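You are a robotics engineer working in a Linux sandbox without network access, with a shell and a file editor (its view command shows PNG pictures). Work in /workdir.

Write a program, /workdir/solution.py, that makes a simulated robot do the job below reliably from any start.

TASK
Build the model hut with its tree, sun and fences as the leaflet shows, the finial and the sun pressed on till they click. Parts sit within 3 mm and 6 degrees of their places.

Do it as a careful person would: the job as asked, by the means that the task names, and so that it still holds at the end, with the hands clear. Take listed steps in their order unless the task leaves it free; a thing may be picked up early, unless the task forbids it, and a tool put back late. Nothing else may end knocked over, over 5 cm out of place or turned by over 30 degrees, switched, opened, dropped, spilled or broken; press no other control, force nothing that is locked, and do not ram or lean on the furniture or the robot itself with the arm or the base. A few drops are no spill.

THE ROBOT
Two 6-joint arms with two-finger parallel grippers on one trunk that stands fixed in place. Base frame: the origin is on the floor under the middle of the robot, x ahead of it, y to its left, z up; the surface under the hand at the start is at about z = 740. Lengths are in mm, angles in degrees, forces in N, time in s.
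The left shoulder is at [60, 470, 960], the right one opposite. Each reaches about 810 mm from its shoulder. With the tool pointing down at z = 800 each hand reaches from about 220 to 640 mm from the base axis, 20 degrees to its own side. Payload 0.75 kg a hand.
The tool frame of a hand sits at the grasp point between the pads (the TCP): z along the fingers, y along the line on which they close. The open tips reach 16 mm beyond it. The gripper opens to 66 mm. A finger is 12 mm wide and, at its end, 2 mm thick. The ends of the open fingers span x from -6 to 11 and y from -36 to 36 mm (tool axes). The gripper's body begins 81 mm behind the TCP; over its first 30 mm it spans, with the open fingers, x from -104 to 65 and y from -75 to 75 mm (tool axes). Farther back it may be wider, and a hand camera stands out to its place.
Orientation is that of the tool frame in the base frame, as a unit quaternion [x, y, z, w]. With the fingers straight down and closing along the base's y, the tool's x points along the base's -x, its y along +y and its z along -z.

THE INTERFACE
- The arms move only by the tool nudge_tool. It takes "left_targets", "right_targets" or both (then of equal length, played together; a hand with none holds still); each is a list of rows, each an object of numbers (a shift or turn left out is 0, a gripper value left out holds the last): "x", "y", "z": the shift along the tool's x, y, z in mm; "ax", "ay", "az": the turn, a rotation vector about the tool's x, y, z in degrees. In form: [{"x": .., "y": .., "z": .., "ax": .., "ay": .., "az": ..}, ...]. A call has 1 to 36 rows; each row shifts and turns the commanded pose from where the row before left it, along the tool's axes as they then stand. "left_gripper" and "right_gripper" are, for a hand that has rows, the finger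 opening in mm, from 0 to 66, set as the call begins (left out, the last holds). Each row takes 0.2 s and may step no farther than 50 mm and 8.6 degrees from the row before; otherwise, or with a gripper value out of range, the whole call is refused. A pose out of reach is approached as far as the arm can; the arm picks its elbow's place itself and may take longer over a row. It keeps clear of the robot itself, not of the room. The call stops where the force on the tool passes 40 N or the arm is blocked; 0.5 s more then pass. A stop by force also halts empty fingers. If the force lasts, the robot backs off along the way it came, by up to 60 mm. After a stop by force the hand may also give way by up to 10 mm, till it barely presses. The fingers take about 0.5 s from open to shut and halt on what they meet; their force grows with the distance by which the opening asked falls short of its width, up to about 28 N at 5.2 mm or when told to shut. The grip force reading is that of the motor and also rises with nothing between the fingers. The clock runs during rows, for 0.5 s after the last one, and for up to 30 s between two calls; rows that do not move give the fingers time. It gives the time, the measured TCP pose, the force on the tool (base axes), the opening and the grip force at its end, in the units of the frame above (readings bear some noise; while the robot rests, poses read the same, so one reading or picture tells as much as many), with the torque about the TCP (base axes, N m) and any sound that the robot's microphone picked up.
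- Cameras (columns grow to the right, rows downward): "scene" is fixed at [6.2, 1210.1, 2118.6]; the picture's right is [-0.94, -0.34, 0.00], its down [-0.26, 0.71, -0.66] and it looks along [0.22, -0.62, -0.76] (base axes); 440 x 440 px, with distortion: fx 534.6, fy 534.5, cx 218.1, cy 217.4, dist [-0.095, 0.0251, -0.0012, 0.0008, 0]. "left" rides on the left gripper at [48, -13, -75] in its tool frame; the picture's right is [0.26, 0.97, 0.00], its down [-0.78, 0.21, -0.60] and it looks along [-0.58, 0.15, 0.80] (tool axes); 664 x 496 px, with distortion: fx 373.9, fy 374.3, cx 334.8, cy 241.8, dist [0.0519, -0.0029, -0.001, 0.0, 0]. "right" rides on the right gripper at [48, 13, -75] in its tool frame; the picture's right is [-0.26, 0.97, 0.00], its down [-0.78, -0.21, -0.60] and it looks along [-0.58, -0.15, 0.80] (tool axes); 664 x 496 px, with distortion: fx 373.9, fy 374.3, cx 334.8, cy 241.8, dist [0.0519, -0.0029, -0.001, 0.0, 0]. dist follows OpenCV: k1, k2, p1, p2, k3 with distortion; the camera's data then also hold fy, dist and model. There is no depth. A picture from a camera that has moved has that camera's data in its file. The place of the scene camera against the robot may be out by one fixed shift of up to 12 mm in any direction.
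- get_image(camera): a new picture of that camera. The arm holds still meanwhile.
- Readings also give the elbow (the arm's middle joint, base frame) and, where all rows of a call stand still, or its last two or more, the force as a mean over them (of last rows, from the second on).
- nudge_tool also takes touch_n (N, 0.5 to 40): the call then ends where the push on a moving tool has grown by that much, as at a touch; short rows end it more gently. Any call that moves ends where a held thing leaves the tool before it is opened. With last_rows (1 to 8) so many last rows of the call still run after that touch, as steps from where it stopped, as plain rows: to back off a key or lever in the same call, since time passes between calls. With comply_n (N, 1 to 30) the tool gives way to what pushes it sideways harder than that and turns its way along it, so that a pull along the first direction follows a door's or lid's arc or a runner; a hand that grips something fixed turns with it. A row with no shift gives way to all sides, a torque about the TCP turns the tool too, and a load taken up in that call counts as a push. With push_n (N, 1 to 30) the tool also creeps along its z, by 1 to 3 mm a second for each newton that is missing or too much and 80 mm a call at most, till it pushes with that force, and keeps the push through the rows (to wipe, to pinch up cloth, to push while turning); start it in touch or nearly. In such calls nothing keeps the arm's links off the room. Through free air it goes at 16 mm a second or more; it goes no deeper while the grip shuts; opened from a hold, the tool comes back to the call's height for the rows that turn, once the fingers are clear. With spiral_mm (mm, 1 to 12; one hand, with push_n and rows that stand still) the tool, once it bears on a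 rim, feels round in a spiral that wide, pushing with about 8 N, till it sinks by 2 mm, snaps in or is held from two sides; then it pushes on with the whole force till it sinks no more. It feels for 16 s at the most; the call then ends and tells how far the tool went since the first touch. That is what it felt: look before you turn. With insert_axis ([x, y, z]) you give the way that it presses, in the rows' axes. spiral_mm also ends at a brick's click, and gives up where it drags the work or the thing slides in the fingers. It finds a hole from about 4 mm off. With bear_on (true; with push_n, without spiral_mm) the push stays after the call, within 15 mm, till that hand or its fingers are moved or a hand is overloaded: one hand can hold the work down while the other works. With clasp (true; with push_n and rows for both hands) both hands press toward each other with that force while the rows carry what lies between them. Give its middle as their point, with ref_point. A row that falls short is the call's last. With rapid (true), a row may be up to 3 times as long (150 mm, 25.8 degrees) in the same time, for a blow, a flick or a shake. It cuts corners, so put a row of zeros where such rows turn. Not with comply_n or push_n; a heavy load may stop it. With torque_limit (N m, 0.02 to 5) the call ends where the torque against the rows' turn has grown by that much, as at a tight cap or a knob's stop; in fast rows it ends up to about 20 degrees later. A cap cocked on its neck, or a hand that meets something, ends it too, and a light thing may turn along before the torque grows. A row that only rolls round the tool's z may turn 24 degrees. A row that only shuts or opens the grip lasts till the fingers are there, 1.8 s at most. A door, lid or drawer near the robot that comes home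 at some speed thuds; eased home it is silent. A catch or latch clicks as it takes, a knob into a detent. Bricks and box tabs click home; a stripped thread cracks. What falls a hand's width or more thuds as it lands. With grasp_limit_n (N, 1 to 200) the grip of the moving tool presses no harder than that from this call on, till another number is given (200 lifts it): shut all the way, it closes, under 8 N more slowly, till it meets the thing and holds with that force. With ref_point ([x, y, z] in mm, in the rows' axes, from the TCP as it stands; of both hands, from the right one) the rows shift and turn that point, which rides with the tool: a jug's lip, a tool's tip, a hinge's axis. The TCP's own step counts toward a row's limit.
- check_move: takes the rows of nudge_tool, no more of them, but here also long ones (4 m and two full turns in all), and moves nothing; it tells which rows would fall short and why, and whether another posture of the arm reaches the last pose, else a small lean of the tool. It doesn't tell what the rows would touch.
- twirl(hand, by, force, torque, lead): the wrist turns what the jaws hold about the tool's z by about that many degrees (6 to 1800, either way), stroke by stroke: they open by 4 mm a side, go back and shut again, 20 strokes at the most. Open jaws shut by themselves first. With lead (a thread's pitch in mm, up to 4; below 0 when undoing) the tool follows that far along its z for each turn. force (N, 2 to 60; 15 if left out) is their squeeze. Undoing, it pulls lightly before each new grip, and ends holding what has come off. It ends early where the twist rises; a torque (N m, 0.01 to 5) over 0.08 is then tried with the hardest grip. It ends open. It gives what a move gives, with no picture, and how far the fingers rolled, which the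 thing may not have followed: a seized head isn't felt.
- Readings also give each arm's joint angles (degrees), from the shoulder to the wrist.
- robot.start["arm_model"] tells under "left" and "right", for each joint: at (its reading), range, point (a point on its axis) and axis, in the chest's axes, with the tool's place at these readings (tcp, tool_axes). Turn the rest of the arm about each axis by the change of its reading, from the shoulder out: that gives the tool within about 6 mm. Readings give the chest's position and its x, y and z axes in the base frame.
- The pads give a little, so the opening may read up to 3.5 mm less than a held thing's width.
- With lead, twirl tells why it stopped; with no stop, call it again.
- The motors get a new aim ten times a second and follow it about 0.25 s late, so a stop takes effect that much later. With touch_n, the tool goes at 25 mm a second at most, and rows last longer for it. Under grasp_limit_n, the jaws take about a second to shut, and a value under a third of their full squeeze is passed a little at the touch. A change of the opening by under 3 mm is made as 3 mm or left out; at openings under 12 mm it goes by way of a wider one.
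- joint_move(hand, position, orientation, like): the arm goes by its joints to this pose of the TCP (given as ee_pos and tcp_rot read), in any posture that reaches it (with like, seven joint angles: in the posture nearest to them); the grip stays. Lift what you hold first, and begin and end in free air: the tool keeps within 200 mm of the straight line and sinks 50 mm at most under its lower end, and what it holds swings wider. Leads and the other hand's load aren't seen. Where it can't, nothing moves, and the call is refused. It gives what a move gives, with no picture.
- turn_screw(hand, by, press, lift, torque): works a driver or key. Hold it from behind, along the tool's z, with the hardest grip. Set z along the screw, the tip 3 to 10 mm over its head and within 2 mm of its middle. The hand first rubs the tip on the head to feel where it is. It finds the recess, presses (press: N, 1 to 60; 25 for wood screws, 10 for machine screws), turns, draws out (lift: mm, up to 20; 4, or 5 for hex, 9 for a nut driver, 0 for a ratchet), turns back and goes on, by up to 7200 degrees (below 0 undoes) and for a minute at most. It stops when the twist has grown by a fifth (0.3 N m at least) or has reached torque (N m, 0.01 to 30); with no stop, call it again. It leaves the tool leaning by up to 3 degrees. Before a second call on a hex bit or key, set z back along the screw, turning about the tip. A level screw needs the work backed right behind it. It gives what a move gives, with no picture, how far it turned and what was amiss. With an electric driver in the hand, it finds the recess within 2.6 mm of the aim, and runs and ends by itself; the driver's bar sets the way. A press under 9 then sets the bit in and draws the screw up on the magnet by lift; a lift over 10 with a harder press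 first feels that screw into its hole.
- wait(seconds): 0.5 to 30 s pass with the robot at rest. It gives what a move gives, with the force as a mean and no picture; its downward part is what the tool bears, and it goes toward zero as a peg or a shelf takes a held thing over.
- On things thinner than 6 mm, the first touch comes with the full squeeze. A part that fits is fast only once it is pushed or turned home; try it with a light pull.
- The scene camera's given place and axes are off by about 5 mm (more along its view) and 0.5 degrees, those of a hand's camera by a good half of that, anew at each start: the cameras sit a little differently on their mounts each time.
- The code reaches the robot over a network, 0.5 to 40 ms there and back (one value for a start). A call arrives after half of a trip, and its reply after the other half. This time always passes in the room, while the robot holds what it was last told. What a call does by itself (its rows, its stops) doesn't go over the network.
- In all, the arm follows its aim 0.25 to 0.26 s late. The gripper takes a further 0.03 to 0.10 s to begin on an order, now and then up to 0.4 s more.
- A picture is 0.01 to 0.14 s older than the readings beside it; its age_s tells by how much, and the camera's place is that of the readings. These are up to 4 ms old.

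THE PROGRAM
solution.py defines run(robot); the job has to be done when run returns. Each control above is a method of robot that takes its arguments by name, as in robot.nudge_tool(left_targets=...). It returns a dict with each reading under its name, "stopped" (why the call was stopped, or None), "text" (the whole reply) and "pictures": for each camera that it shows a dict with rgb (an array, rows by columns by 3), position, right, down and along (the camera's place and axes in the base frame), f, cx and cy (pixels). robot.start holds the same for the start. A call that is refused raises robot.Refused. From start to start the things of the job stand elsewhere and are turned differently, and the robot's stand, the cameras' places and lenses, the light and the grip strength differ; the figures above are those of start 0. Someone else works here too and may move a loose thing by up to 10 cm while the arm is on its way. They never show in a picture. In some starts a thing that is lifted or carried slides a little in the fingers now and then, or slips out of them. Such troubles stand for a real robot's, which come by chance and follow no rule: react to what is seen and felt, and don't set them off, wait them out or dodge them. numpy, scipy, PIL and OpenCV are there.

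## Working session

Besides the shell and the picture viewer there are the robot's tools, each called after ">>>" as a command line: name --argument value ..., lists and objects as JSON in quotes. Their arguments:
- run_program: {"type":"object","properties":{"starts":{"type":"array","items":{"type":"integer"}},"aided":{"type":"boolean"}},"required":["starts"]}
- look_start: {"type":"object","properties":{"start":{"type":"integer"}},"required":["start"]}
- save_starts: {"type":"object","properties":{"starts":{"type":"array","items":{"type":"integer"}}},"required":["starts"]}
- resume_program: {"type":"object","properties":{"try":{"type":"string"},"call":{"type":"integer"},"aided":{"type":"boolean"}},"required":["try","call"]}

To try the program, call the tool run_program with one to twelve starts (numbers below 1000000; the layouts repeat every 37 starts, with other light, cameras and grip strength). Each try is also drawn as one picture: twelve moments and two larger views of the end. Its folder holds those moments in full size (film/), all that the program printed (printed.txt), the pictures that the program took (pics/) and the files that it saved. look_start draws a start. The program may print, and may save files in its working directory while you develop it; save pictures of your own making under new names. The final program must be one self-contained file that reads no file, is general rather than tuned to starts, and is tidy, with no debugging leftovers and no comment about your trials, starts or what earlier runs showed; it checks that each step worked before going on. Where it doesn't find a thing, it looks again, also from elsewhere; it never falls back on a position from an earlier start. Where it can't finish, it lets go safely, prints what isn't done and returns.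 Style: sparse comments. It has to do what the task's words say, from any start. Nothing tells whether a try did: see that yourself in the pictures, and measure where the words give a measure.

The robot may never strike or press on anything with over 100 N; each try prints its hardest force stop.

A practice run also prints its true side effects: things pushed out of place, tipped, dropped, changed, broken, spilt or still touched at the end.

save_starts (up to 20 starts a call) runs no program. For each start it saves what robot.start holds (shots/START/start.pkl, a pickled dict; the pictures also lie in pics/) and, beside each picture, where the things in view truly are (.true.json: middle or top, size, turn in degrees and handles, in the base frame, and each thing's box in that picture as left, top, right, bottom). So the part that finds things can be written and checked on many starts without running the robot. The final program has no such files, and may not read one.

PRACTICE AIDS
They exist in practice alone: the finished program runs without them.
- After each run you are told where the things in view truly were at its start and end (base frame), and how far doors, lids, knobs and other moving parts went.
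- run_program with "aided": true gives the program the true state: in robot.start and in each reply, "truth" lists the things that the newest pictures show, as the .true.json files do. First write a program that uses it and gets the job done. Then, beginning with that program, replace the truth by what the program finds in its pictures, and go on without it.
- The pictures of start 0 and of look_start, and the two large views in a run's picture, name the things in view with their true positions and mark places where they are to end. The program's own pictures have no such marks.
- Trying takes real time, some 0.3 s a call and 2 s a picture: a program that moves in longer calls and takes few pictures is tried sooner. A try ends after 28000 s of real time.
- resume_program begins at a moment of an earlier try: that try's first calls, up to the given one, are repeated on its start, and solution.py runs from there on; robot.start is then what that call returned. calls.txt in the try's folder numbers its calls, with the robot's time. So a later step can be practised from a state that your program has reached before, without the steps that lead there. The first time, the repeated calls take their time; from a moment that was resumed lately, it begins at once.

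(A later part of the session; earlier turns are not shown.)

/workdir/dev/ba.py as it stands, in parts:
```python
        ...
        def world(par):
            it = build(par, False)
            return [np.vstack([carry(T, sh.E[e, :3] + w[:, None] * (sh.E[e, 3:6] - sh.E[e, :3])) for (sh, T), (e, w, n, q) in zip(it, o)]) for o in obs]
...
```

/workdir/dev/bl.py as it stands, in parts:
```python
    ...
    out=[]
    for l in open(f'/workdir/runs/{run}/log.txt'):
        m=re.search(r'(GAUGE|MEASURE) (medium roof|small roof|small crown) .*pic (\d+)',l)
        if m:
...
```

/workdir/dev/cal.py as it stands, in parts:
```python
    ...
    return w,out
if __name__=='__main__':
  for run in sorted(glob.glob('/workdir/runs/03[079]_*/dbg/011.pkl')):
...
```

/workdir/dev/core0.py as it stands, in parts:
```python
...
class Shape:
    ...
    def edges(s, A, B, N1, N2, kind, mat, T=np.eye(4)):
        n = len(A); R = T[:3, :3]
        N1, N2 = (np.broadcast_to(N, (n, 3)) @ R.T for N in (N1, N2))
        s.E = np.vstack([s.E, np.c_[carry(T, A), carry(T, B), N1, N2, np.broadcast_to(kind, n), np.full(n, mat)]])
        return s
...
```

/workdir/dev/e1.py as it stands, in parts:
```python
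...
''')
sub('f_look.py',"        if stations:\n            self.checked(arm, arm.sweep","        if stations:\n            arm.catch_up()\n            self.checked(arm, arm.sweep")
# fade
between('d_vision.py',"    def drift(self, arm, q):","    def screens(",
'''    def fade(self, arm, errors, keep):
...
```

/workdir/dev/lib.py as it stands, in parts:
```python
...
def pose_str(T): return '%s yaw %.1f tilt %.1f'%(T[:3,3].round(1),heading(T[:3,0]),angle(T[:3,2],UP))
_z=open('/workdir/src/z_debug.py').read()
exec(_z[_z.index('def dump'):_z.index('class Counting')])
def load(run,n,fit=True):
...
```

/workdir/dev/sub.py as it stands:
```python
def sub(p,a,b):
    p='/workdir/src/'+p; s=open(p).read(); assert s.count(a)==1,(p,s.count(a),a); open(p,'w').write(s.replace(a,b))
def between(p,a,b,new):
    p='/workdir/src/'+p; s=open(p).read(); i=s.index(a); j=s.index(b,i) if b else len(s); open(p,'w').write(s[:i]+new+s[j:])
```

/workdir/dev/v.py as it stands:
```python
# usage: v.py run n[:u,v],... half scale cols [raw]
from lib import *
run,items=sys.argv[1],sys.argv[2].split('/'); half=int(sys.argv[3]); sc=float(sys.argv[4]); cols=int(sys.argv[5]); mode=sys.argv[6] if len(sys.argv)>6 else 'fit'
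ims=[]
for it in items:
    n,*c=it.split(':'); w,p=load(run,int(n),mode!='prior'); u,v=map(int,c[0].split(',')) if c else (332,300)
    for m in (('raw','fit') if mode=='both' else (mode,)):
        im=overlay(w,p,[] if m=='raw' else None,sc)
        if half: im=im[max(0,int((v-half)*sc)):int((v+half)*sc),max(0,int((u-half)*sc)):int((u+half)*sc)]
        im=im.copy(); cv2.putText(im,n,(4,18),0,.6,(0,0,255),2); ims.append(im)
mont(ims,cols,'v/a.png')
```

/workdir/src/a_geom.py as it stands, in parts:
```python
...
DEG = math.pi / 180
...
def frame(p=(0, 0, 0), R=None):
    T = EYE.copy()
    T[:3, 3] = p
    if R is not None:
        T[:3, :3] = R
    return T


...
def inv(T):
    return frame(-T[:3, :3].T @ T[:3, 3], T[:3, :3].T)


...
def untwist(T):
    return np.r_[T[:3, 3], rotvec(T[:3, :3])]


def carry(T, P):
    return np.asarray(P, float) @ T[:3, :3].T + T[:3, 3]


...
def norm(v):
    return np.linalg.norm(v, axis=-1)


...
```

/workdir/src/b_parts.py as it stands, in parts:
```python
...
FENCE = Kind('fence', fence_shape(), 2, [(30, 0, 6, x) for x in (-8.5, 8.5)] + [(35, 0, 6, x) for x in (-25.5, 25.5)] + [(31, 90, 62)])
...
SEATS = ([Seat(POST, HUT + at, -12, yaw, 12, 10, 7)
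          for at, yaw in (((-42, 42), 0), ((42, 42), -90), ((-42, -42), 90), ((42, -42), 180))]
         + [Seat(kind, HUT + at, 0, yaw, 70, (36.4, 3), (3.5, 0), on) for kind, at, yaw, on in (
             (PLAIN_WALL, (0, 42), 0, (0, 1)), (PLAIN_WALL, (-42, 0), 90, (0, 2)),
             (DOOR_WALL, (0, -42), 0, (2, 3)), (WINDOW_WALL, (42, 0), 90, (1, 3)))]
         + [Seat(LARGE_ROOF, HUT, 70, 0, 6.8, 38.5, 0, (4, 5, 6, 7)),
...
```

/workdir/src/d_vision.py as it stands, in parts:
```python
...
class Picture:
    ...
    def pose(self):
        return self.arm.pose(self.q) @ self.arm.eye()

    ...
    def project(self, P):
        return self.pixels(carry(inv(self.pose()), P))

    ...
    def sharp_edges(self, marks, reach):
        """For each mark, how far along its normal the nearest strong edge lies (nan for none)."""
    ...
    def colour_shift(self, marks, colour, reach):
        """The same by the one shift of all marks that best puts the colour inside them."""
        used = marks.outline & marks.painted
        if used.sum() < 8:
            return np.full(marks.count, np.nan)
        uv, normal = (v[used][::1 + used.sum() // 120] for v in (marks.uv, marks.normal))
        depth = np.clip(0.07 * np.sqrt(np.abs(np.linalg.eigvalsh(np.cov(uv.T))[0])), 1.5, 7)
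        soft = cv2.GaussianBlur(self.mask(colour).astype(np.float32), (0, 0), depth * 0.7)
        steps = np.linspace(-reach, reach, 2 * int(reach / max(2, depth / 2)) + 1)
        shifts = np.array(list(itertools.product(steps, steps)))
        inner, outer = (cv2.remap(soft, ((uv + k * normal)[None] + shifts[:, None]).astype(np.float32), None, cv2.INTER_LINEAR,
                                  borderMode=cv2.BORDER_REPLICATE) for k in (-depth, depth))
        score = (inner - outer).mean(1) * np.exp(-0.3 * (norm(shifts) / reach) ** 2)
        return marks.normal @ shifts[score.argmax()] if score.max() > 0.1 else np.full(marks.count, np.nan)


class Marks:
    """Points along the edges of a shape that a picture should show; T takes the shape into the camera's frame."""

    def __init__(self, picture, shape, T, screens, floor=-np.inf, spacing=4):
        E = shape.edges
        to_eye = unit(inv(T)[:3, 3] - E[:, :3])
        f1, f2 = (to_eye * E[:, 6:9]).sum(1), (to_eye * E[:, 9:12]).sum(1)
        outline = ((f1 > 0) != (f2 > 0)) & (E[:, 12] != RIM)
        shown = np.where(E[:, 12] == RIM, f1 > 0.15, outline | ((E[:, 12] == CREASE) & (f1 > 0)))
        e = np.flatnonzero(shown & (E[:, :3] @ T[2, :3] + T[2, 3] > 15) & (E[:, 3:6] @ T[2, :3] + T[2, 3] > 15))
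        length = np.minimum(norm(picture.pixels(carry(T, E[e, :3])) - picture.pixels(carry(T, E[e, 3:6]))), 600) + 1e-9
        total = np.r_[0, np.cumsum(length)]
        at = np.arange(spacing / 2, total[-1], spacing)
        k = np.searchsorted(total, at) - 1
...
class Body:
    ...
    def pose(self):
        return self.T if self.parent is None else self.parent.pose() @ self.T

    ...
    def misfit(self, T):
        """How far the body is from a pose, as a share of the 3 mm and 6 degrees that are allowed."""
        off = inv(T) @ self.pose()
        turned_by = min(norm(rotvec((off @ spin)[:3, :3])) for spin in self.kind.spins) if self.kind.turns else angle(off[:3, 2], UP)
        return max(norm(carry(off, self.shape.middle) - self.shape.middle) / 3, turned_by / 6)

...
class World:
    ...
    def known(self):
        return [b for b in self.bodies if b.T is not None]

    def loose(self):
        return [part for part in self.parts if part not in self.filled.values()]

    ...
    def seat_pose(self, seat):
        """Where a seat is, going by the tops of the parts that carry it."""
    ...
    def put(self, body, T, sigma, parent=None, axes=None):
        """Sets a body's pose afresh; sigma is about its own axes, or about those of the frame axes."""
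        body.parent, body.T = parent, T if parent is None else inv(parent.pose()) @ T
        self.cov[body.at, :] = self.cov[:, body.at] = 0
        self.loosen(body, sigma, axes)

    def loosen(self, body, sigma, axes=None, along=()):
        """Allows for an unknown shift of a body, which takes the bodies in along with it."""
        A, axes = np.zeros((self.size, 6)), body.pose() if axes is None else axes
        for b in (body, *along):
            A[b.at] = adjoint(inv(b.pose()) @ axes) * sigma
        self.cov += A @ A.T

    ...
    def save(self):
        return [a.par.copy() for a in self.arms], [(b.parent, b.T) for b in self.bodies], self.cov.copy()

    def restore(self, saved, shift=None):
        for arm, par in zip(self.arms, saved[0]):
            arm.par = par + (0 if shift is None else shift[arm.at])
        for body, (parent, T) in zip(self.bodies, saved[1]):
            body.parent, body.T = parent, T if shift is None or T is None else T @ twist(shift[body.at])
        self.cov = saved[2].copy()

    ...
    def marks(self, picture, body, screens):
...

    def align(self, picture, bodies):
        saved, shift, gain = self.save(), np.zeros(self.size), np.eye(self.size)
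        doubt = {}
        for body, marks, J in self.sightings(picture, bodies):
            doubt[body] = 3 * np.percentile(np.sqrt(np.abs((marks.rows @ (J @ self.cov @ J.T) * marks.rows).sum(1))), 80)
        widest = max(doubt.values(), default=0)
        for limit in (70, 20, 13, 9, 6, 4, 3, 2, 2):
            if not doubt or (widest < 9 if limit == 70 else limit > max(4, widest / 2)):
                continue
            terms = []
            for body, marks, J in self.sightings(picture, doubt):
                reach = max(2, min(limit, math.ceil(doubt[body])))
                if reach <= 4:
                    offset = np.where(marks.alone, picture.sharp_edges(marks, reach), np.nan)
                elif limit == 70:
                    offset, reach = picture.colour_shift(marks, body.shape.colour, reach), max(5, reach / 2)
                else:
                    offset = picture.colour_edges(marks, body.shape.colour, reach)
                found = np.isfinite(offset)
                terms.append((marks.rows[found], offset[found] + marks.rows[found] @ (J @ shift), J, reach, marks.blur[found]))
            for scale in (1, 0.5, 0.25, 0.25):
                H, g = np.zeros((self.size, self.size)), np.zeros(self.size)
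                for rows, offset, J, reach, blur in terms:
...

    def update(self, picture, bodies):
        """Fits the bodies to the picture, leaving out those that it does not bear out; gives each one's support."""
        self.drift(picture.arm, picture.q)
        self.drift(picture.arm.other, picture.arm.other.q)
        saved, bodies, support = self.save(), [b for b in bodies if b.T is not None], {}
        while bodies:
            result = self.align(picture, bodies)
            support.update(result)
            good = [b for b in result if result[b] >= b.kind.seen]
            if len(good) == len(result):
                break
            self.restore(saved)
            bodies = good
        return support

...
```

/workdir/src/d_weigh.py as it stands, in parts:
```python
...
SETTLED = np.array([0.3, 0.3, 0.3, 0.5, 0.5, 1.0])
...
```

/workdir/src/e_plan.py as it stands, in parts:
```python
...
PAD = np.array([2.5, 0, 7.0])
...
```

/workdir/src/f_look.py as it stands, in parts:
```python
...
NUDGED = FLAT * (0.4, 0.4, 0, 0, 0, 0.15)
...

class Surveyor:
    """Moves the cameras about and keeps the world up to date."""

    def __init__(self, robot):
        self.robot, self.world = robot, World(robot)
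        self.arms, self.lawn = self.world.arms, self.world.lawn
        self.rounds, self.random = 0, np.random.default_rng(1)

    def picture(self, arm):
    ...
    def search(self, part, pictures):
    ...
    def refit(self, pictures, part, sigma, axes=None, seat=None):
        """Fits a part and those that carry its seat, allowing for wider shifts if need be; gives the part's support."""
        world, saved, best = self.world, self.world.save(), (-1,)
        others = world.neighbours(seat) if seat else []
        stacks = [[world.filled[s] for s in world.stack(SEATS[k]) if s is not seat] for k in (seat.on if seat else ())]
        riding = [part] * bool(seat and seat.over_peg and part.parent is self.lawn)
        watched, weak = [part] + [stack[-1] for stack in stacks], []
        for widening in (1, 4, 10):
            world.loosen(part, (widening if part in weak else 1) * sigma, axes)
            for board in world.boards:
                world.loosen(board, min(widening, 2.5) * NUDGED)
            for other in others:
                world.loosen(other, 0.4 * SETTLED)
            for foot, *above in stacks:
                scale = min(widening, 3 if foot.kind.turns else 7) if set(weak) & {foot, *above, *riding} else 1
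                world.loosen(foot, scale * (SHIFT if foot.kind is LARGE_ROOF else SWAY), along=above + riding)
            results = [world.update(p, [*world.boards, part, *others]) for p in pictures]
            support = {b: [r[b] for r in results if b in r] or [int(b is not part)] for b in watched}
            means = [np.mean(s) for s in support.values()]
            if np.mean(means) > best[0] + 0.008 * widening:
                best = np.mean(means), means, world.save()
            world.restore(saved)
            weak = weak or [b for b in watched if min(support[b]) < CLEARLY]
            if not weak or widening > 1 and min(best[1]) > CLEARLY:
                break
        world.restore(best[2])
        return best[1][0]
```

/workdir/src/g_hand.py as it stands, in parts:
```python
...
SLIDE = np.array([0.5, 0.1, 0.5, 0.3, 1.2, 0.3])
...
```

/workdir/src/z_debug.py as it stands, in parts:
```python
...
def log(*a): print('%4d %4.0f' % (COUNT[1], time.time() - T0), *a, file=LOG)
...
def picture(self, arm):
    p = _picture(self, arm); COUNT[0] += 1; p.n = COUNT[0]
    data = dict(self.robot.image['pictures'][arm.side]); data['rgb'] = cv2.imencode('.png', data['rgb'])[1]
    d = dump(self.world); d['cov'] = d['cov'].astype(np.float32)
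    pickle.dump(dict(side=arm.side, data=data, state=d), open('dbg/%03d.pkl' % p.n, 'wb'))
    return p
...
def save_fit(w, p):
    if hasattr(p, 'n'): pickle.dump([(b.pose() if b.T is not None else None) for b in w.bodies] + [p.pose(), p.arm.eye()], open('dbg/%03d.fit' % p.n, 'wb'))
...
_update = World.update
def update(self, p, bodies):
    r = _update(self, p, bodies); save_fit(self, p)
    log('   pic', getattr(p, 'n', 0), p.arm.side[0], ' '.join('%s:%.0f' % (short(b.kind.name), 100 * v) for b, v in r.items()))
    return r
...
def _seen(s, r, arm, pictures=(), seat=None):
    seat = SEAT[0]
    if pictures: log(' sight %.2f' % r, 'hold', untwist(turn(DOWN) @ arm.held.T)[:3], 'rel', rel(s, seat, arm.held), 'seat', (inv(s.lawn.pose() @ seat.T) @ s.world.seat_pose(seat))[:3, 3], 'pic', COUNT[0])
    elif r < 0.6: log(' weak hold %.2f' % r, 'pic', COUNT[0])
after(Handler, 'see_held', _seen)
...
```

View /workdir/v/a.png

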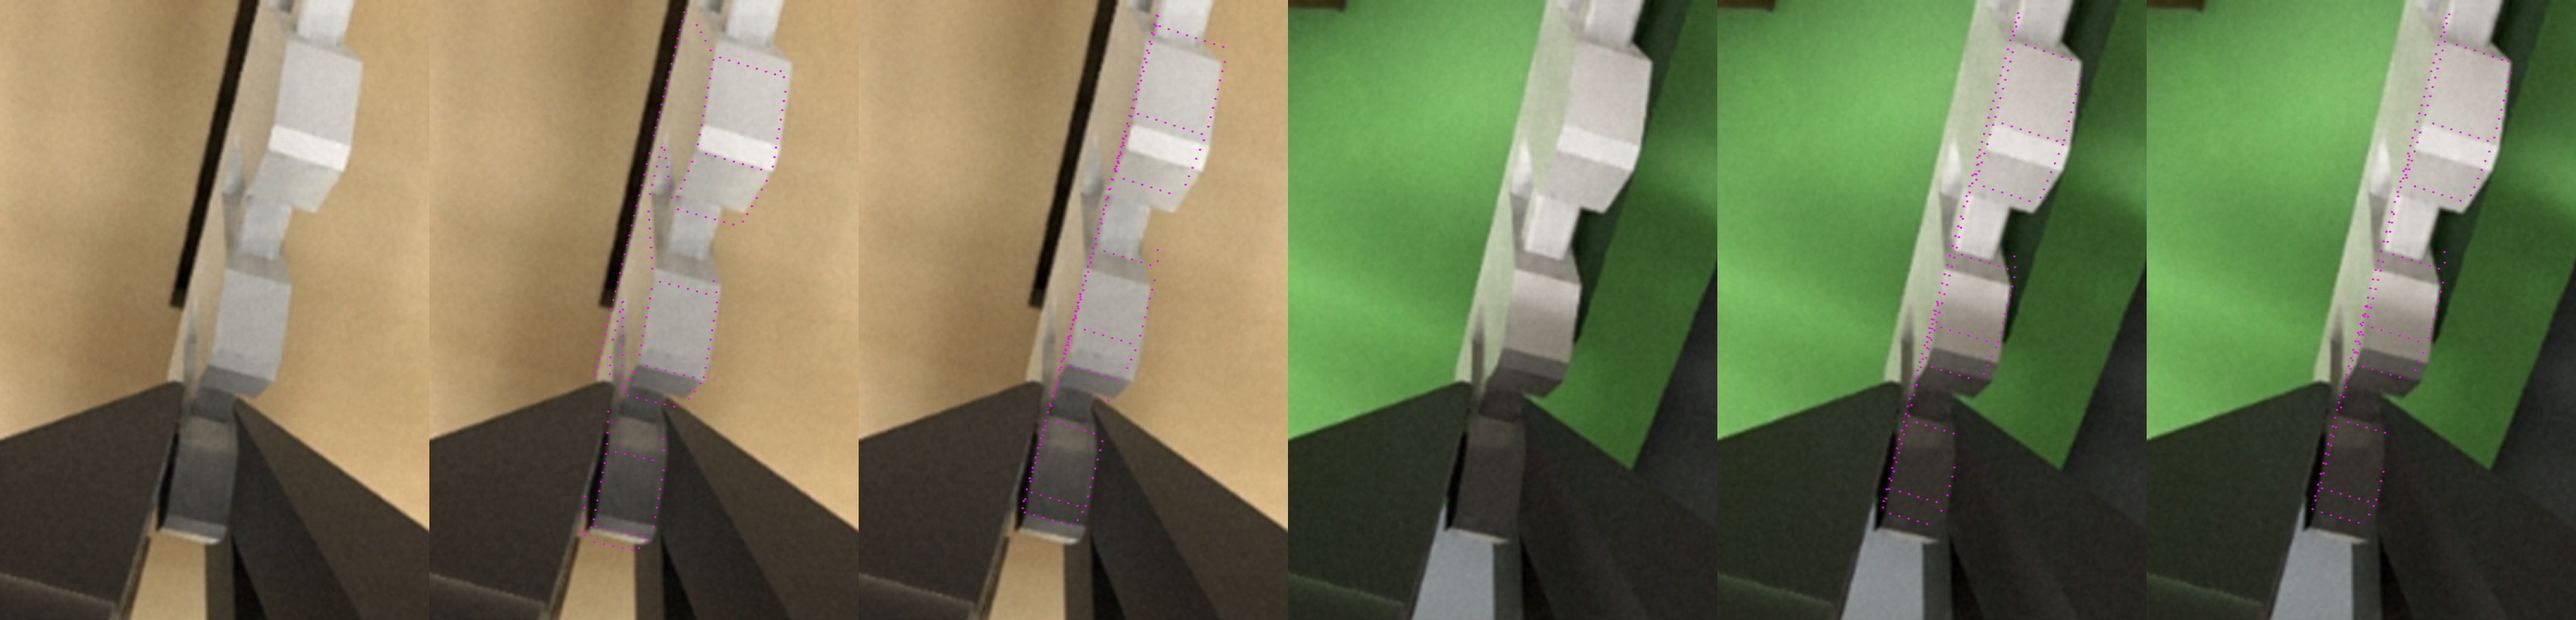

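```bash
cd /workdir; python dev/v.py 047_start99 235/236/245/246/247/248/249 0 0.9 4 raw
```

```text
(no output)
```

View /workdir/v/a.png

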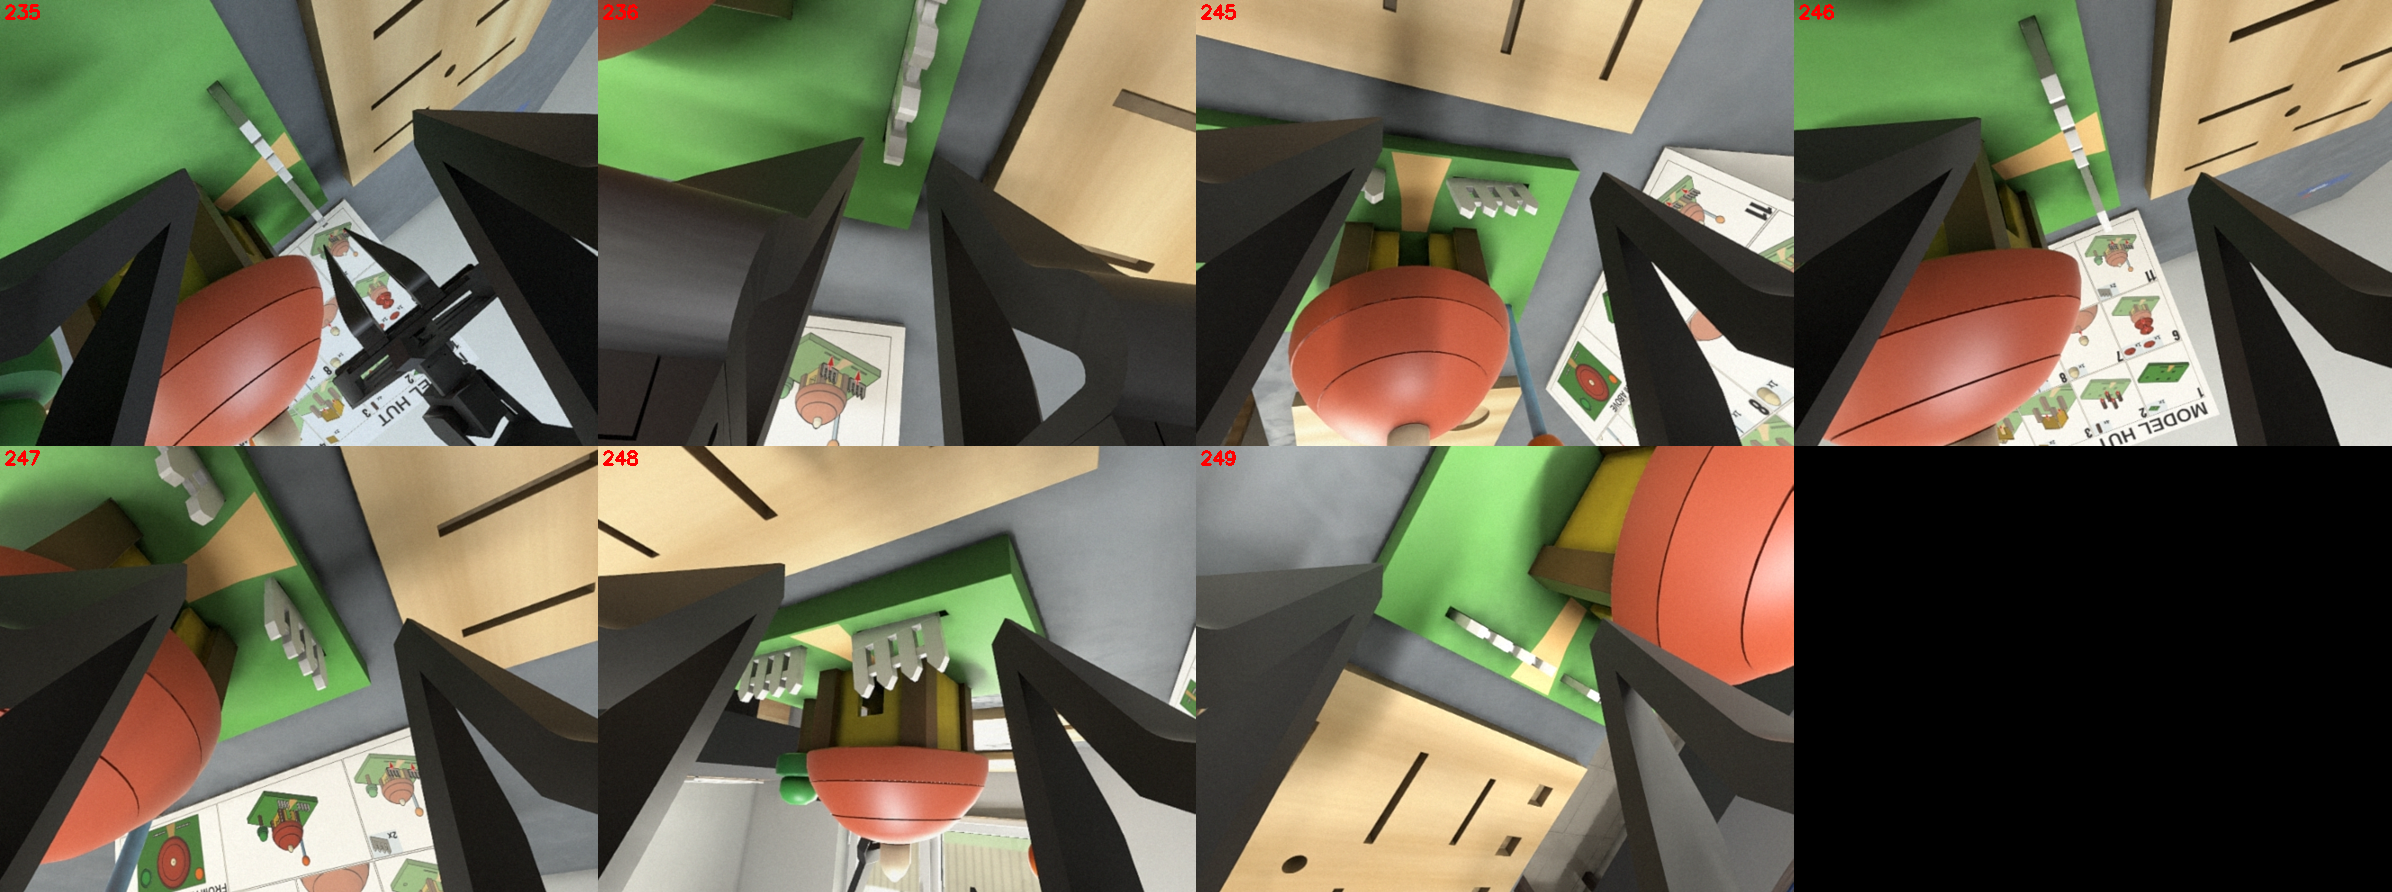

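```bash
cd /workdir; cp -r src src_bak_047; cat > dev/e_tmp.py <<'E'
from sub import *
sub('d_vision.py','''        return marks.normal @ shifts[score.argmax()] if score.max() > 0.1 else np.full(marks.count, np.nan)
''','''        return marks.normal @ shifts[score.argmax()] if score.max() > 0.1 else np.full(marks.count, np.nan)

    def edge_shift(self, marks, T, cov):
        """The same, whatever the colour, by the one move of the shape at T that best lays its marks on edges."""
        local, normal = (v[::1 + marks.count // 150] for v in (marks.local, marks.normal))
        rng, best = np.random.default_rng(0), np.zeros(6)
        for share, blur in ((1.3, 2.5), (0.5, 1.5), (0.2, 1), (0.1, 1)):
            moves = np.vstack([best, best + share * rng.multivariate_normal(np.zeros(6), cov, 800, check_valid='ignore')])
            P = local + moves[:, None, :3] + np.cross(moves[:, None, 3:] * DEG, local)
            uv = self.project(carry(T, P.reshape(-1, 3))).reshape(len(moves), -1, 2)
            soft = cv2.GaussianBlur(self.smooth, (0, 0), blur / 2)
            inner, outer = (cv2.remap(soft, (uv + k * normal).astype(np.float32), None, cv2.INTER_LINEAR,
                                      borderMode=cv2.BORDER_REPLICATE) for k in (-blur, blur))
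            best = moves[np.minimum(norm(inner - outer), 20).mean(1).argmax()]
        return marks.rows @ best
''')
sub('d_vision.py','def align(self, picture, bodies):','def align(self, picture, bodies, by_edges=None):')
sub('d_vision.py','''                reach = max(2, min(limit, math.ceil(doubt[body])))
                if reach <= 4:
                    offset = np.where(marks.alone, picture.sharp_edges(marks, reach), np.nan)
''','''                reach = max(2, min(4 if body is by_edges else limit, limit, math.ceil(doubt[body])))
                if body is by_edges and limit == 70:
                    offset = picture.edge_shift(marks, body.pose(), J @ self.cov @ J.T)
                elif reach <= 4:
                    offset = np.where(marks.alone, picture.sharp_edges(marks, reach), np.nan)
''')
sub('d_vision.py','def update(self, picture, bodies):','def update(self, picture, bodies, by_edges=None):')
sub('d_vision.py','result = self.align(picture, bodies)','result = self.align(picture, bodies, by_edges)')
sub('z_debug.py','''def update(self, p, bodies):
    r = _update(self, p, bodies); save_fit(self, p)
    log('   pic', getattr(p, 'n', 0), p.arm.side[0],''','''def update(self, p, bodies, by_edges=None):
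    r = _update(self, p, bodies, by_edges); save_fit(self, p)
    log('   pic', getattr(p, 'n', 0), p.arm.side[0] + 'E' * bool(by_edges),''')
E
cd dev; python e_tmp.py; cd ..; cat > dev/a_tmp.py <<'E'
from lib import *
def pics(run,ns):
    w,p=load(run,ns[-1],False); out=[]
    for n in ns[:-1]:
        w2,q=load(run,n,False); q.arm=w.arms[w2.arms.index(q.arm)]; out.append(q)
    return w,out+[p]
for ns,k in (([230],None),([245,246],18),([247,248,249],18),([235,236],18)):
    w,P=pics('047_start99',ns); seat=SEATS[k] if k else None
    arm=w.arms[0]; part=arm.held or w.filled.get(seat) or min((p for p in w.loose()),key=lambda p:p.misfit(w.seat_pose(seat)))
    saved=w.save(); T0=part.pose()
    if k: w.put(part,w.seat_pose(seat)@min(FENCE.spins,key=lambda s:norm((w.seat_pose(seat)@s-T0)[:3,:3])),SETTLED,w.lawn); saved=w.save(); T0=part.pose()
    for e in (None,part):
      for wid in (1,4,10,20):
        t=time.time()
        if k: w.loosen(part,0.5*SETTLED*wid)
        else: w.loosen(part,SLIDE*wid,arm.pose()@frame(PAD))
        for b in w.boards: w.loosen(b,min(wid,2.5)*NUDGED)
        R=[w.update(p,[*w.boards,part],e) for p in P]
        print(ns,bool(e),wid,[(round(r.get(part,0),2),round(r.get(w.lawn,0),2)) for r in R],untwist(inv(T0)@part.pose()),'%.1fs'%(time.time()-t))
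        w.restore(saved)
E
python dev/a_tmp.py | sed 's/np.float64//g'
```

```text
[230] False 1 [((0.56), (0.9))] [-0.37  5.05 -3.59  6.29 -1.91 -0.22] 0.3s
[230] False 4 [((0.6), (0.28))] [ 2.85  5.56 -7.12  5.96 -4.6  -0.78] 0.6s
[230] False 10 [((0.64), (0.93))] [-8.53  4.94  0.87  6.56  9.05  0.3 ] 0.4s
[230] False 20 [((0.63), (0.28))] [-7.16  5.06 -0.96  6.42  7.99  0.34] 0.7s
[230] True 1 [((0.94), (0.93))] [-0.91  0.14 -0.05  0.12 -0.08  0.09] 0.4s
[230] True 4 [((0.79), (0.28))] [-3.52 -1.92  1.16 -2.48  3.43  0.68] 0.5s
[230] True 10 [((0.92), (0.28))] [-1.81  0.11  0.06  0.13  1.19  0.19] 0.5s
[230] True 20 [((0.8), (0.28))] [-3.35 -1.92  1.06 -2.5   3.18  0.64] 0.5sTraceback (most recent call last):
  File "/workdir/dev/a_tmp.py", line 11, in <module>
    if k: w.put(part,w.seat_pose(seat)@min(FENCE.spins,key=lambda s:norm((w.seat_pose(seat)@s-T0)[:3,:3])),SETTLED,w.lawn); saved=w.save(); T0=part.pose()
                                       ~~~^^^^^^^^^^^^^^^^^^^^^^^^^^^^^^^^^^^^^^^^^^^^^^^^^^^^^^^^^^^^^^^^
ValueError: The truth value of an array with more than one element is ambiguous. Use a.any() or a.all()
```

```bash
cd /workdir; sed -i 's/key=lambda s:norm((w.seat_pose(seat)@s-T0)\[:3,:3\]))/key=lambda s:np.abs((w.seat_pose(seat)@s-T0)[:3,:3]).sum())/' dev/a_tmp.py; python dev/a_tmp.py | sed 's/np.float64//g' | tail -24
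```

```text
[245, 246] False 1 [((0.43), (0.93)), ((0.85), (0.78))] [ 0.07 -0.03  0.    0.06 -0.    0.5 ] 0.4s
[245, 246] False 4 [((0.39), (0.94)), ((0.84), (0.76))] [ 0.35  0.01  0.46  0.15 -0.25  0.49] 0.3s
[245, 246] False 10 [((0.84), (0.94)), ((0.17), (0.72))] [-2.88 -3.35  1.15 -0.42  7.34  2.7 ] 0.3s
[245, 246] False 20 [((0.9), (0.94)), ((0.95), (0.76))] [-5.97 -0.15  5.69 -0.12 10.    0.66] 0.3s
[245, 246] True 1 [((0.44), (0.94)), ((0.83), (0.77))] [ 0.14 -0.04  0.    0.06 -0.01  0.48] 0.3s
[245, 246] True 4 [((0.39), (0.94)), ((0.84), (0.76))] [ 0.35  0.01  0.46  0.15 -0.25  0.49] 0.3s
[245, 246] True 10 [((0.86), (0.94)), ((0.21), (0.73))] [-2.87 -3.34  1.14 -0.31  7.49  2.6 ] 0.4s
[245, 246] True 20 [((0.91), (0.94)), ((0.94), (0.76))] [-6.05 -0.13  5.76 -0.05 10.1   0.63] 0.3s
[247, 248, 249] False 1 [((0.39), (0.76)), ((0.31), (0.96)), ((0.66), (0.84))] [ 0.    0.01 -0.08 -0.13  0.18  0.46] 0.5s
[247, 248, 249] False 4 [((0.67), (0.74)), ((0.17), (0.95)), ((0.2), (0.77))] [ 0.06 -1.97  0.9  -0.59  3.5   1.97] 0.5s
[247, 248, 249] False 10 [((0.79), (0.75)), ((0.17), (0.93)), ((0.23), (0.77))] [-0.49 -2.72  1.72 -1.39  5.96  1.89] 0.5s
[247, 248, 249] False 20 [((0.86), (0.76)), ((0.3), (0.95)), ((0.86), (0.84))] [-5.34 -0.34  5.65 -0.45  9.12  0.66] 0.5s
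[247, 248, 249] True 1 [((0.4), (0.75)), ((0.31), (0.96)), ((0.66), (0.84))] [-0.    0.03 -0.08 -0.13  0.18  0.43] 0.5s
[247, 248, 249] True 4 [((0.63), (0.75)), ((0.16), (0.94)), ((0.2), (0.77))] [ 0.04 -1.96  0.85 -0.53  3.64  2.  ] 0.6s
[247, 248, 249] True 10 [((0.79), (0.75)), ((0.16), (0.93)), ((0.11), (0.76))] [-0.51 -2.72  1.72 -1.38  5.94  1.89] 0.9s
[247, 248, 249] True 20 [((0.88), (0.76)), ((0.29), (0.95)), ((0.86), (0.84))] [-5.25 -0.33  5.72 -0.4   8.94  0.7 ] 0.8s
[235, 236] False 1 [((0.93), (0.79)), ((0.5), (0.9))] [-0.21 -0.32  0.1   0.13  0.09 -0.04] 0.3s
[235, 236] False 4 [((0.89), (0.79)), ((0.49), (0.93))] [-0.17 -0.62  0.35 -0.06  0.39 -0.38] 0.4s
[235, 236] False 10 [((0.91), (0.79)), ((0.51), (0.93))] [-0.16 -0.96  0.53 -0.56  0.6  -0.27] 0.6s
[235, 236] False 20 [((0.91), (0.8)), ((0.56), (0.87))] [ 0.39 -1.08  3.9  -1.27 -1.21 -0.32] 0.5s
[235, 236] True 1 [((0.93), (0.79)), ((0.5), (0.9))] [-0.25 -0.32  0.1   0.13  0.1  -0.05] 0.3s
[235, 236] True 4 [((0.89), (0.79)), ((0.49), (0.93))] [-0.17 -0.62  0.35 -0.06  0.39 -0.38] 0.4s
[235, 236] True 10 [((0.86), (0.78)), ((0.63), (0.77))] [-0.87  0.48  0.48  0.36  2.16  0.43] 0.6s
[235, 236] True 20 [((0.92), (0.81)), ((0.5), (0.91))] [ 0.6  -1.01  3.58 -0.75 -1.69 -0.25] 0.7s
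```

```bash
cd /workdir; cat > dev/e_tmp.py <<'E'
from sub import *
sub('f_look.py','''        for widening in (1, 4, 10):
''','''        for widening, by_edges in itertools.product((1, 4, 10), (None, part)):
            if by_edges and part not in weak:
                continue
''')
sub('f_look.py','''[world.update(p, [*world.boards, part, *others]) for p in pictures]''','''[world.update(p, [*world.boards, part, *others], by_edges) for p in pictures]''')
sub('f_look.py','''> best[0] + 0.008 * widening:''','''> best[0] + 0.008 * widening + 0.03 * bool(by_edges):''')
E
cd dev; python e_tmp.py; cd ..; cat > dev/rp.py <<'E'
from lib import *
import re,collections
new_refit=Surveyor.refit
G=dict(globals()); exec(open('/workdir/src_bak_047/f_look.py').read(),G); old_refit=G['Surveyor'].refit
def pics(run,ns):
    w,p=load(run,ns[-1],False); out=[]
    for n in ns[:-1]:
        w2,q=load(run,n,False); q.arm=w.arms[w2.arms.index(q.arm)]; out.append(q)
    return w,out+[p]
def cases(run):
    seat=None; block=[]
    for l in open(f'/workdir/runs/{run}/log.txt'):
        m=re.search(r'CHECKPOINT (seat|lock)(\d+)',l)
        if m: seat=int(m[2])
        m=re.search(r'   pic (\d+) ',l)
        if m: block.append(int(m[1])); continue
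        if 'weak hold' in l: continue
        if block:
            n=block[-1]; weak=block.count(n)>1
            if weak and ' sight 0' in l: yield 'sight',[n-1,n],seat
            elif weak and ' held ' in l: yield 'held',[n],None
            elif weak and 'GAUGE' in l: yield 'gauge',[n-1,n],seat
            elif weak and ' closed ' in l: yield 'close',[n],seat
        block=[]
def replay(run,what,ns,k,f):
    w,P=pics(run,ns); s=Surveyor.__new__(Surveyor); s.world=w; arm=P[-1].arm; seat=SEATS[k] if k is not None else None
    if what in('sight','held'): part=arm.held; a=(SLIDE,arm.pose()@frame(PAD),seat)
    elif what=='gauge': part=min((p for p in w.known() if p.kind is seat.kind),key=lambda p:norm(p.pose()[:3,3]-w.seat_pose(seat)[:3,3])); a=(0.5*SETTLED+seat.clicks*np.array([0.6,0.6,1,0,0,0]),None,seat)
    else: part=min((p for p in w.known() if p.kind is seat.kind),key=lambda p:norm(p.pose()[:2,3]-arm.pose()[:2,3])); a=(0.3*SETTLED,)
    T0=part.T; t=time.time(); r=f(s,P,part,*a)
    return r,untwist(inv(T0@frame(part.shape.middle))@part.T@frame(part.shape.middle)),part,w,P,time.time()-t
if __name__=='__main__':
  for run in sys.argv[1:]:
    run=run.split('/')[-1]
    for what,ns,k in cases(run):
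        try:
            r0,d0,part,_,_,t0=replay(run,what,ns,k,old_refit); r1,d1,_,_,_,t1=replay(run,what,ns,k,new_refit)
        except Exception as e: print(run,what,ns,'ERR',repr(e)); continue
        print('DIFF' if abs(r1-r0)>0.01 else 'same',run,what,ns[-1],k,part.kind.name,'%.2f -> %.2f'%(r0,r1),d0,d1,'%.1f %.1f'%(t0,t1),flush=True)
E
(timeout 560 python dev/rp.py runs/047_* runs/043_* > v/rp1.txt &  timeout 560 python dev/rp.py runs/041_* runs/039_* > v/rp2.txt; wait); cat v/rp1.txt v/rp2.txt | cut -d' ' -f1 | sort | uniq -c; grep -h "DIFF\|ERR" v/rp1.txt v/rp2.txt | cut -c1-200
```

```text
      8 041_start74
      8 041_start75
      4 041_start76
     12 041_start77
     12 041_start78
      6 047_start100
      5 047_start90
      7 047_start92
      5 047_start93
      6 047_start94
     10 047_start95
     13 DIFF
    112 same
047_start100 sight [94, 95] ERR AttributeError("'Surveyor' object has no attribute 'lawn'")
047_start100 gauge [96, 97] ERR AttributeError("'Surveyor' object has no attribute 'lawn'")
047_start100 gauge [122, 123] ERR AttributeError("'Surveyor' object has no attribute 'lawn'")
047_start100 gauge [132, 133] ERR AttributeError("'Surveyor' object has no attribute 'lawn'")
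047_start100 gauge [134, 135] ERR AttributeError("'Surveyor' object has no attribute 'lawn'")
047_start100 gauge [136, 137] ERR AttributeError("'Surveyor' object has no attribute 'lawn'")
DIFF 047_start90 held 104 None medium roof 0.68 -> 0.81 [-0.81  0.21  1.37 -0.16 -0.75 -0.04] [ 1.19  0.05  1.54 -0.05 -0.05 -0.6 ] 1.2 0.9
047_start90 gauge [113, 114] ERR AttributeError("'Surveyor' object has no attribute 'lawn'")
047_start90 gauge [119, 120] ERR AttributeError("'Surveyor' object has no attribute 'lawn'")
047_start90 gauge [121, 122] ERR AttributeError("'Surveyor' object has no attribute 'lawn'")
047_start90 gauge [123, 124] ERR AttributeError("'Surveyor' object has no attribute 'lawn'")
047_start90 gauge [149, 150] ERR AttributeError("'Surveyor' object has no attribute 'lawn'")
DIFF 047_start92 held 102 None medium roof 0.69 -> 0.73 [-0.99  0.15  0.89  0.17  0.15 -0.22] [ 0.48 -0.    0.64  0.15  0.2  -0.3 ] 2.4 5.1
047_start92 sight [103, 104] ERR AttributeError("'Surveyor' object has no attribute 'lawn'")
047_start92 gauge [105, 106] ERR AttributeError("'Surveyor' object has no attribute 'lawn'")
047_start92 gauge [119, 120] ERR AttributeError("'Surveyor' object has no attribute 'lawn'")
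047_start92 gauge [121, 122] ERR AttributeError("'Surveyor' object has no attribute 'lawn'")
047_start92 sight [161, 162] ERR AttributeError("'Surveyor' object has no attribute 'lawn'")
047_start92 gauge [163, 164] ERR AttributeError("'Surveyor' object has no attribute 'lawn'")
047_start92 sight [174, 175] ERR AttributeError("'Surveyor' object has no attribute 'lawn'")
DIFF 047_start92 held 197 None fence 0.64 -> 0.95 [-0.93  0.   -2.11  0.47 -2.59 -0.14] [ 1.06 -0.01  0.04 -0.07 -0.02  0.17] 3.0 5.0
047_start93 gauge [112, 113] ERR AttributeError("'Surveyor' object has no attribute 'lawn'")
047_start93 gauge [124, 125] ERR AttributeError("'Surveyor' object has no attribute 'lawn'")
047_start93 gauge [128, 129] ERR AttributeError("'Surveyor' object has no attribute 'lawn'")
047_start93 gauge [164, 165] ERR AttributeError("'Surveyor' object has no attribute 'lawn'")
047_start93 gauge [177, 178] ERR AttributeError("'Surveyor' object has no attribute 'lawn'")
DIFF 047_start94 held 96 None medium roof 0.60 -> 0.73 [-1.65  0.08  0.5   0.04  0.64 -0.07] [ 0.31 -0.04  0.   -0.15  0.3  -0.02] 2.4 5.7
047_start94 sight [97, 98] ERR AttributeError("'Surveyor' object has no attribute 'lawn'")
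047_start94 gauge [99, 100] ERR AttributeError("'Surveyor' object has no attribute 'lawn'")
047_start94 gauge [105, 106] ERR AttributeError("'Surveyor' object has no attribute 'lawn'")
047_start94 sight [164, 165] ERR AttributeError("'Surveyor' object has no attribute 'lawn'")
047_start94 gauge [168, 169] ERR AttributeError("'Surveyor' object has no attribute 'lawn'")
047_start94 gauge [172, 173] ERR AttributeError("'Surveyor' object has no attribute 'lawn'")
DIFF 047_start95 held 89 None large roof 0.72 -> 0.78 [ 1.91 -0.24  0.09 -0.51  0.69 -0.  ] [-0.24 -0.02 -0.05 -0.67 -0.43  0.09] 1.9 1.0
047_start95 gauge [100, 101] ERR AttributeError("'Surveyor' object has no attribute 'lawn'")
047_start95 gauge [106, 107] ERR AttributeError("'Surveyor' object has no attribute 'lawn'")
047_start95 gauge [117, 118] ERR AttributeError("'Surveyor' object has no attribute 'lawn'")
047_start95 gauge [119, 120] ERR AttributeError("'Surveyor' object has no attribute 'lawn'")
047_start95 gauge [121, 122] ERR AttributeError("'Surveyor' object has no attribute 'lawn'")
DIFF 047_start95 held 134 None trunk 0.42 -> 0.94 [ 0. -0.  0.  0.  0.  0.] [-0.09 -0.01  0.28  0.48 -0.34 -0.22] 3.1 2.5
047_start95 sight [145, 146] ERR AttributeError("'Surveyor' object has no attribute 'lawn'")
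047_start95 sight [167, 168] ERR AttributeError("'Surveyor' object has no attribute 'lawn'")
047_start95 gauge [169, 170] ERR AttributeError("'Surveyor' object has no attribute 'lawn'")
047_start95 gauge [171, 172] ERR AttributeError("'Surveyor' object has no attribute 'lawn'")
047_start95 gauge [173, 174] ERR AttributeError("'Surveyor' object has no attribute 'lawn'")
DIFF 041_start74 held 96 None medium roof 0.65 -> 0.73 [-1.55 -0.14  0.77 -0.16 -0.03  0.46] [-0.    0.07  0.37 -0.15 -0.52 -0.05] 1.0 3.8
041_start74 sight [97, 98] ERR AttributeError("'Surveyor' object has no attribute 'lawn'")
041_start74 gauge [99, 100] ERR AttributeError("'Surveyor' object has no attribute 'lawn'")
041_start74 sight [105, 106] ERR AttributeError("'Surveyor' object has no attribute 'lawn'")
041_start74 gauge [107, 108] ERR AttributeError("'Surveyor' object has no attribute 'lawn'")
041_start74 sight [122, 123] ERR AttributeError("'Surveyor' object has no attribute 'lawn'")
DIFF 041_start74 held 169 None small crown 0.73 -> 0.95 [-0.46 -0.07 -0.55 -0.12  2.84  0.17] [-0.91  0.05  0.44  0.   -0.18  0.05] 2.1 1.4
041_start74 sight [170, 171] ERR AttributeError("'Surveyor' object has no attribute 'lawn'")
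041_start74 gauge [172, 173] ERR AttributeError("'Surveyor' object has no attribute 'lawn'")
041_start74 sight [195, 196] ERR AttributeError("'Surveyor' object has no attribute 'lawn'")
041_start75 gauge [102, 103] ERR AttributeError("'Surveyor' object has no attribute 'lawn'")
041_start75 gauge [108, 109] ERR AttributeError("'Surveyor' object has no attribute 'lawn'")
041_start75 gauge [122, 123] ERR AttributeError("'Surveyor' object has no attribute 'lawn'")
041_start75 gauge [126, 127] ERR AttributeError("'Surveyor' object has no attribute 'lawn'")
041_start75 sight [164, 165] ERR AttributeError("'Surveyor' object has no attribute 'lawn'")
041_start75 sight [173, 174] ERR AttributeError("'Surveyor' object has no attribute 'lawn'")
041_start75 gauge [175, 176] ERR AttributeError("'Surveyor' object has no attribute 'lawn'")
041_start75 gauge [179, 180] ERR AttributeError("'Surveyor' object has no attribute 'lawn'")
DIFF 041_start75 held 182 None fence 0.58 -> 0.68 [ 0.02  0.13 -0.2  -1.45 -0.3  -0.47] [-0.    0.31  0.53  0.76 -0.13 -0.44] 2.9 7.2
041_start76 gauge [104, 105] ERR AttributeError("'Surveyor' object has no attribute 'lawn'")
041_start76 gauge [110, 111] ERR AttributeError("'Surveyor' object has no attribute 'lawn'")
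041_start76 sight [114, 115] ERR AttributeError("'Surveyor' object has no attribute 'lawn'")
DIFF 041_start76 held 145 None large crown 0.47 -> 0.72 [-0.  0.  0.  0.  0.  0.] [ 0.6   0.02  0.45 -0.   -1.37  0.09] 3.7 7.2
DIFF 041_start76 held 149 None large crown 0.48 -> 0.80 [-0.  0.  0.  0.  0.  0.] [ 0.02  0.16  0.83  0.06 -0.15 -0.05] 2.6 2.4
041_start76 sight [150, 151] ERR AttributeError("'Surveyor' object has no attribute 'lawn'")
041_start77 sight [99, 100] ERR AttributeError("'Surveyor' object has no attribute 'lawn'")
041_start77 gauge [101, 102] ERR AttributeError("'Surveyor' object has no attribute 'lawn'")
041_start77 gauge [118, 119] ERR AttributeError("'Surveyor' object has no attribute 'lawn'")
DIFF 041_start77 close 140 14 large crown 0.83 -> 0.87 [-0.49  0.13  0.23 -0.04  0.92 -0.03] [-0.75  0.06  0.36 -0.14 -0.02  0.02] 1.5 1.5
041_start77 gauge [148, 149] ERR AttributeError("'Surveyor' object has no attribute 'lawn'")
041_start77 sight [152, 153] ERR AttributeError("'Surveyor' object has no attribute 'lawn'")
041_start77 sight [219, 220] ERR AttributeError("'Surveyor' object has no attribute 'lawn'")
041_start77 sight [223, 224] ERR AttributeError("'Surveyor' object has no attribute 'lawn'")
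041_start77 sight [227, 228] ERR AttributeError("'Surveyor' object has no attribute 'lawn'")
041_start77 sight [231, 232] ERR AttributeError("'Surveyor' object has no attribute 'lawn'")
041_start77 sight [239, 240] ERR AttributeError("'Surveyor' object has no attribute 'lawn'")
041_start77 gauge [260, 261] ERR AttributeError("'Surveyor' object has no attribute 'lawn'")
041_start77 gauge [262, 263] ERR AttributeError("'Surveyor' object has no attribute 'lawn'")
DIFF 041_start78 close 83 8 large roof 0.72 -> 0.78 [ 0.46 -0.29  0.14  0.22  0.35 -0.01] [-1.24  0.19  0.1  -0.26 -0.71 -0.  ] 1.9 2.4
041_start78 sight [110, 111] ERR AttributeError("'Surveyor' object has no attribute 'lawn'")
041_start78 sight [112, 113] ERR AttributeError("'Surveyor' object has no attribute 'lawn'")
041_start78 sight [114, 115] ERR AttributeError("'Surveyor' object has no attribute 'lawn'")
041_start78 gauge [118, 119] ERR AttributeError("'Surveyor' object has no attribute 'lawn'")
041_start78 gauge [129, 130] ERR AttributeError("'Surveyor' object has no attribute 'lawn'")
041_start78 sight [135, 136] ERR AttributeError("'Surveyor' object has no attribute 'lawn'")
041_start78 sight [137, 138] ERR AttributeError("'Surveyor' object has no attribute 'lawn'")
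041_start78 gauge [168, 169] ERR AttributeError("'Surveyor' object has no attribute 'lawn'")
041_start78 sight [172, 173] ERR AttributeError("'Surveyor' object has no attribute 'lawn'")
041_start78 gauge [185, 186] ERR AttributeError("'Surveyor' object has no attribute 'lawn'")
041_start78 gauge [187, 188] ERR AttributeError("'Surveyor' object has no attribute 'lawn'")
041_start78 gauge [189, 190] ERR AttributeError("'Surveyor' object has no attribute 'lawn'")
```

```bash
cd /workdir; sed -i "s/s.world=w; arm=/s.world=w; s.lawn=w.lawn; arm=/; s/    for what,ns,k in cases(run):/    for what,ns,k in cases(run):\n        if len(ns)<2: continue/" dev/rp.py; export OMP_NUM_THREADS=1 OPENBLAS_NUM_THREADS=1; (timeout 570 python dev/rp.py runs/047_* runs/043_* > v/rp1.txt &  timeout 570 python dev/rp.py runs/041_* runs/039_* > v/rp2.txt; wait); cat v/rp1.txt v/rp2.txt | cut -d' ' -f1 | sort | uniq -c; grep -h "DIFF\|ERR" v/rp1.txt v/rp2.txt | cut -c6-170 | head -40
```

```text
      2 DIFF
    235 same
041_start74 sight 123 11 finial 0.62 -> 0.86 [-0.24 -0.08 -0.75  0.13 -0.75  0.02] [ 0.44  0.09 -2.12 -0.31 -0.34  0.18] 4.5 5.7
041_start79 sight 199 17 fence 0.72 -> 0.89 [ 1.16 -0.02  0.23  0.09 -4.3   0.2 ] [-1.09 -2.23  1.97 -6.22  2.44  0.13] 3.4 6.8
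```

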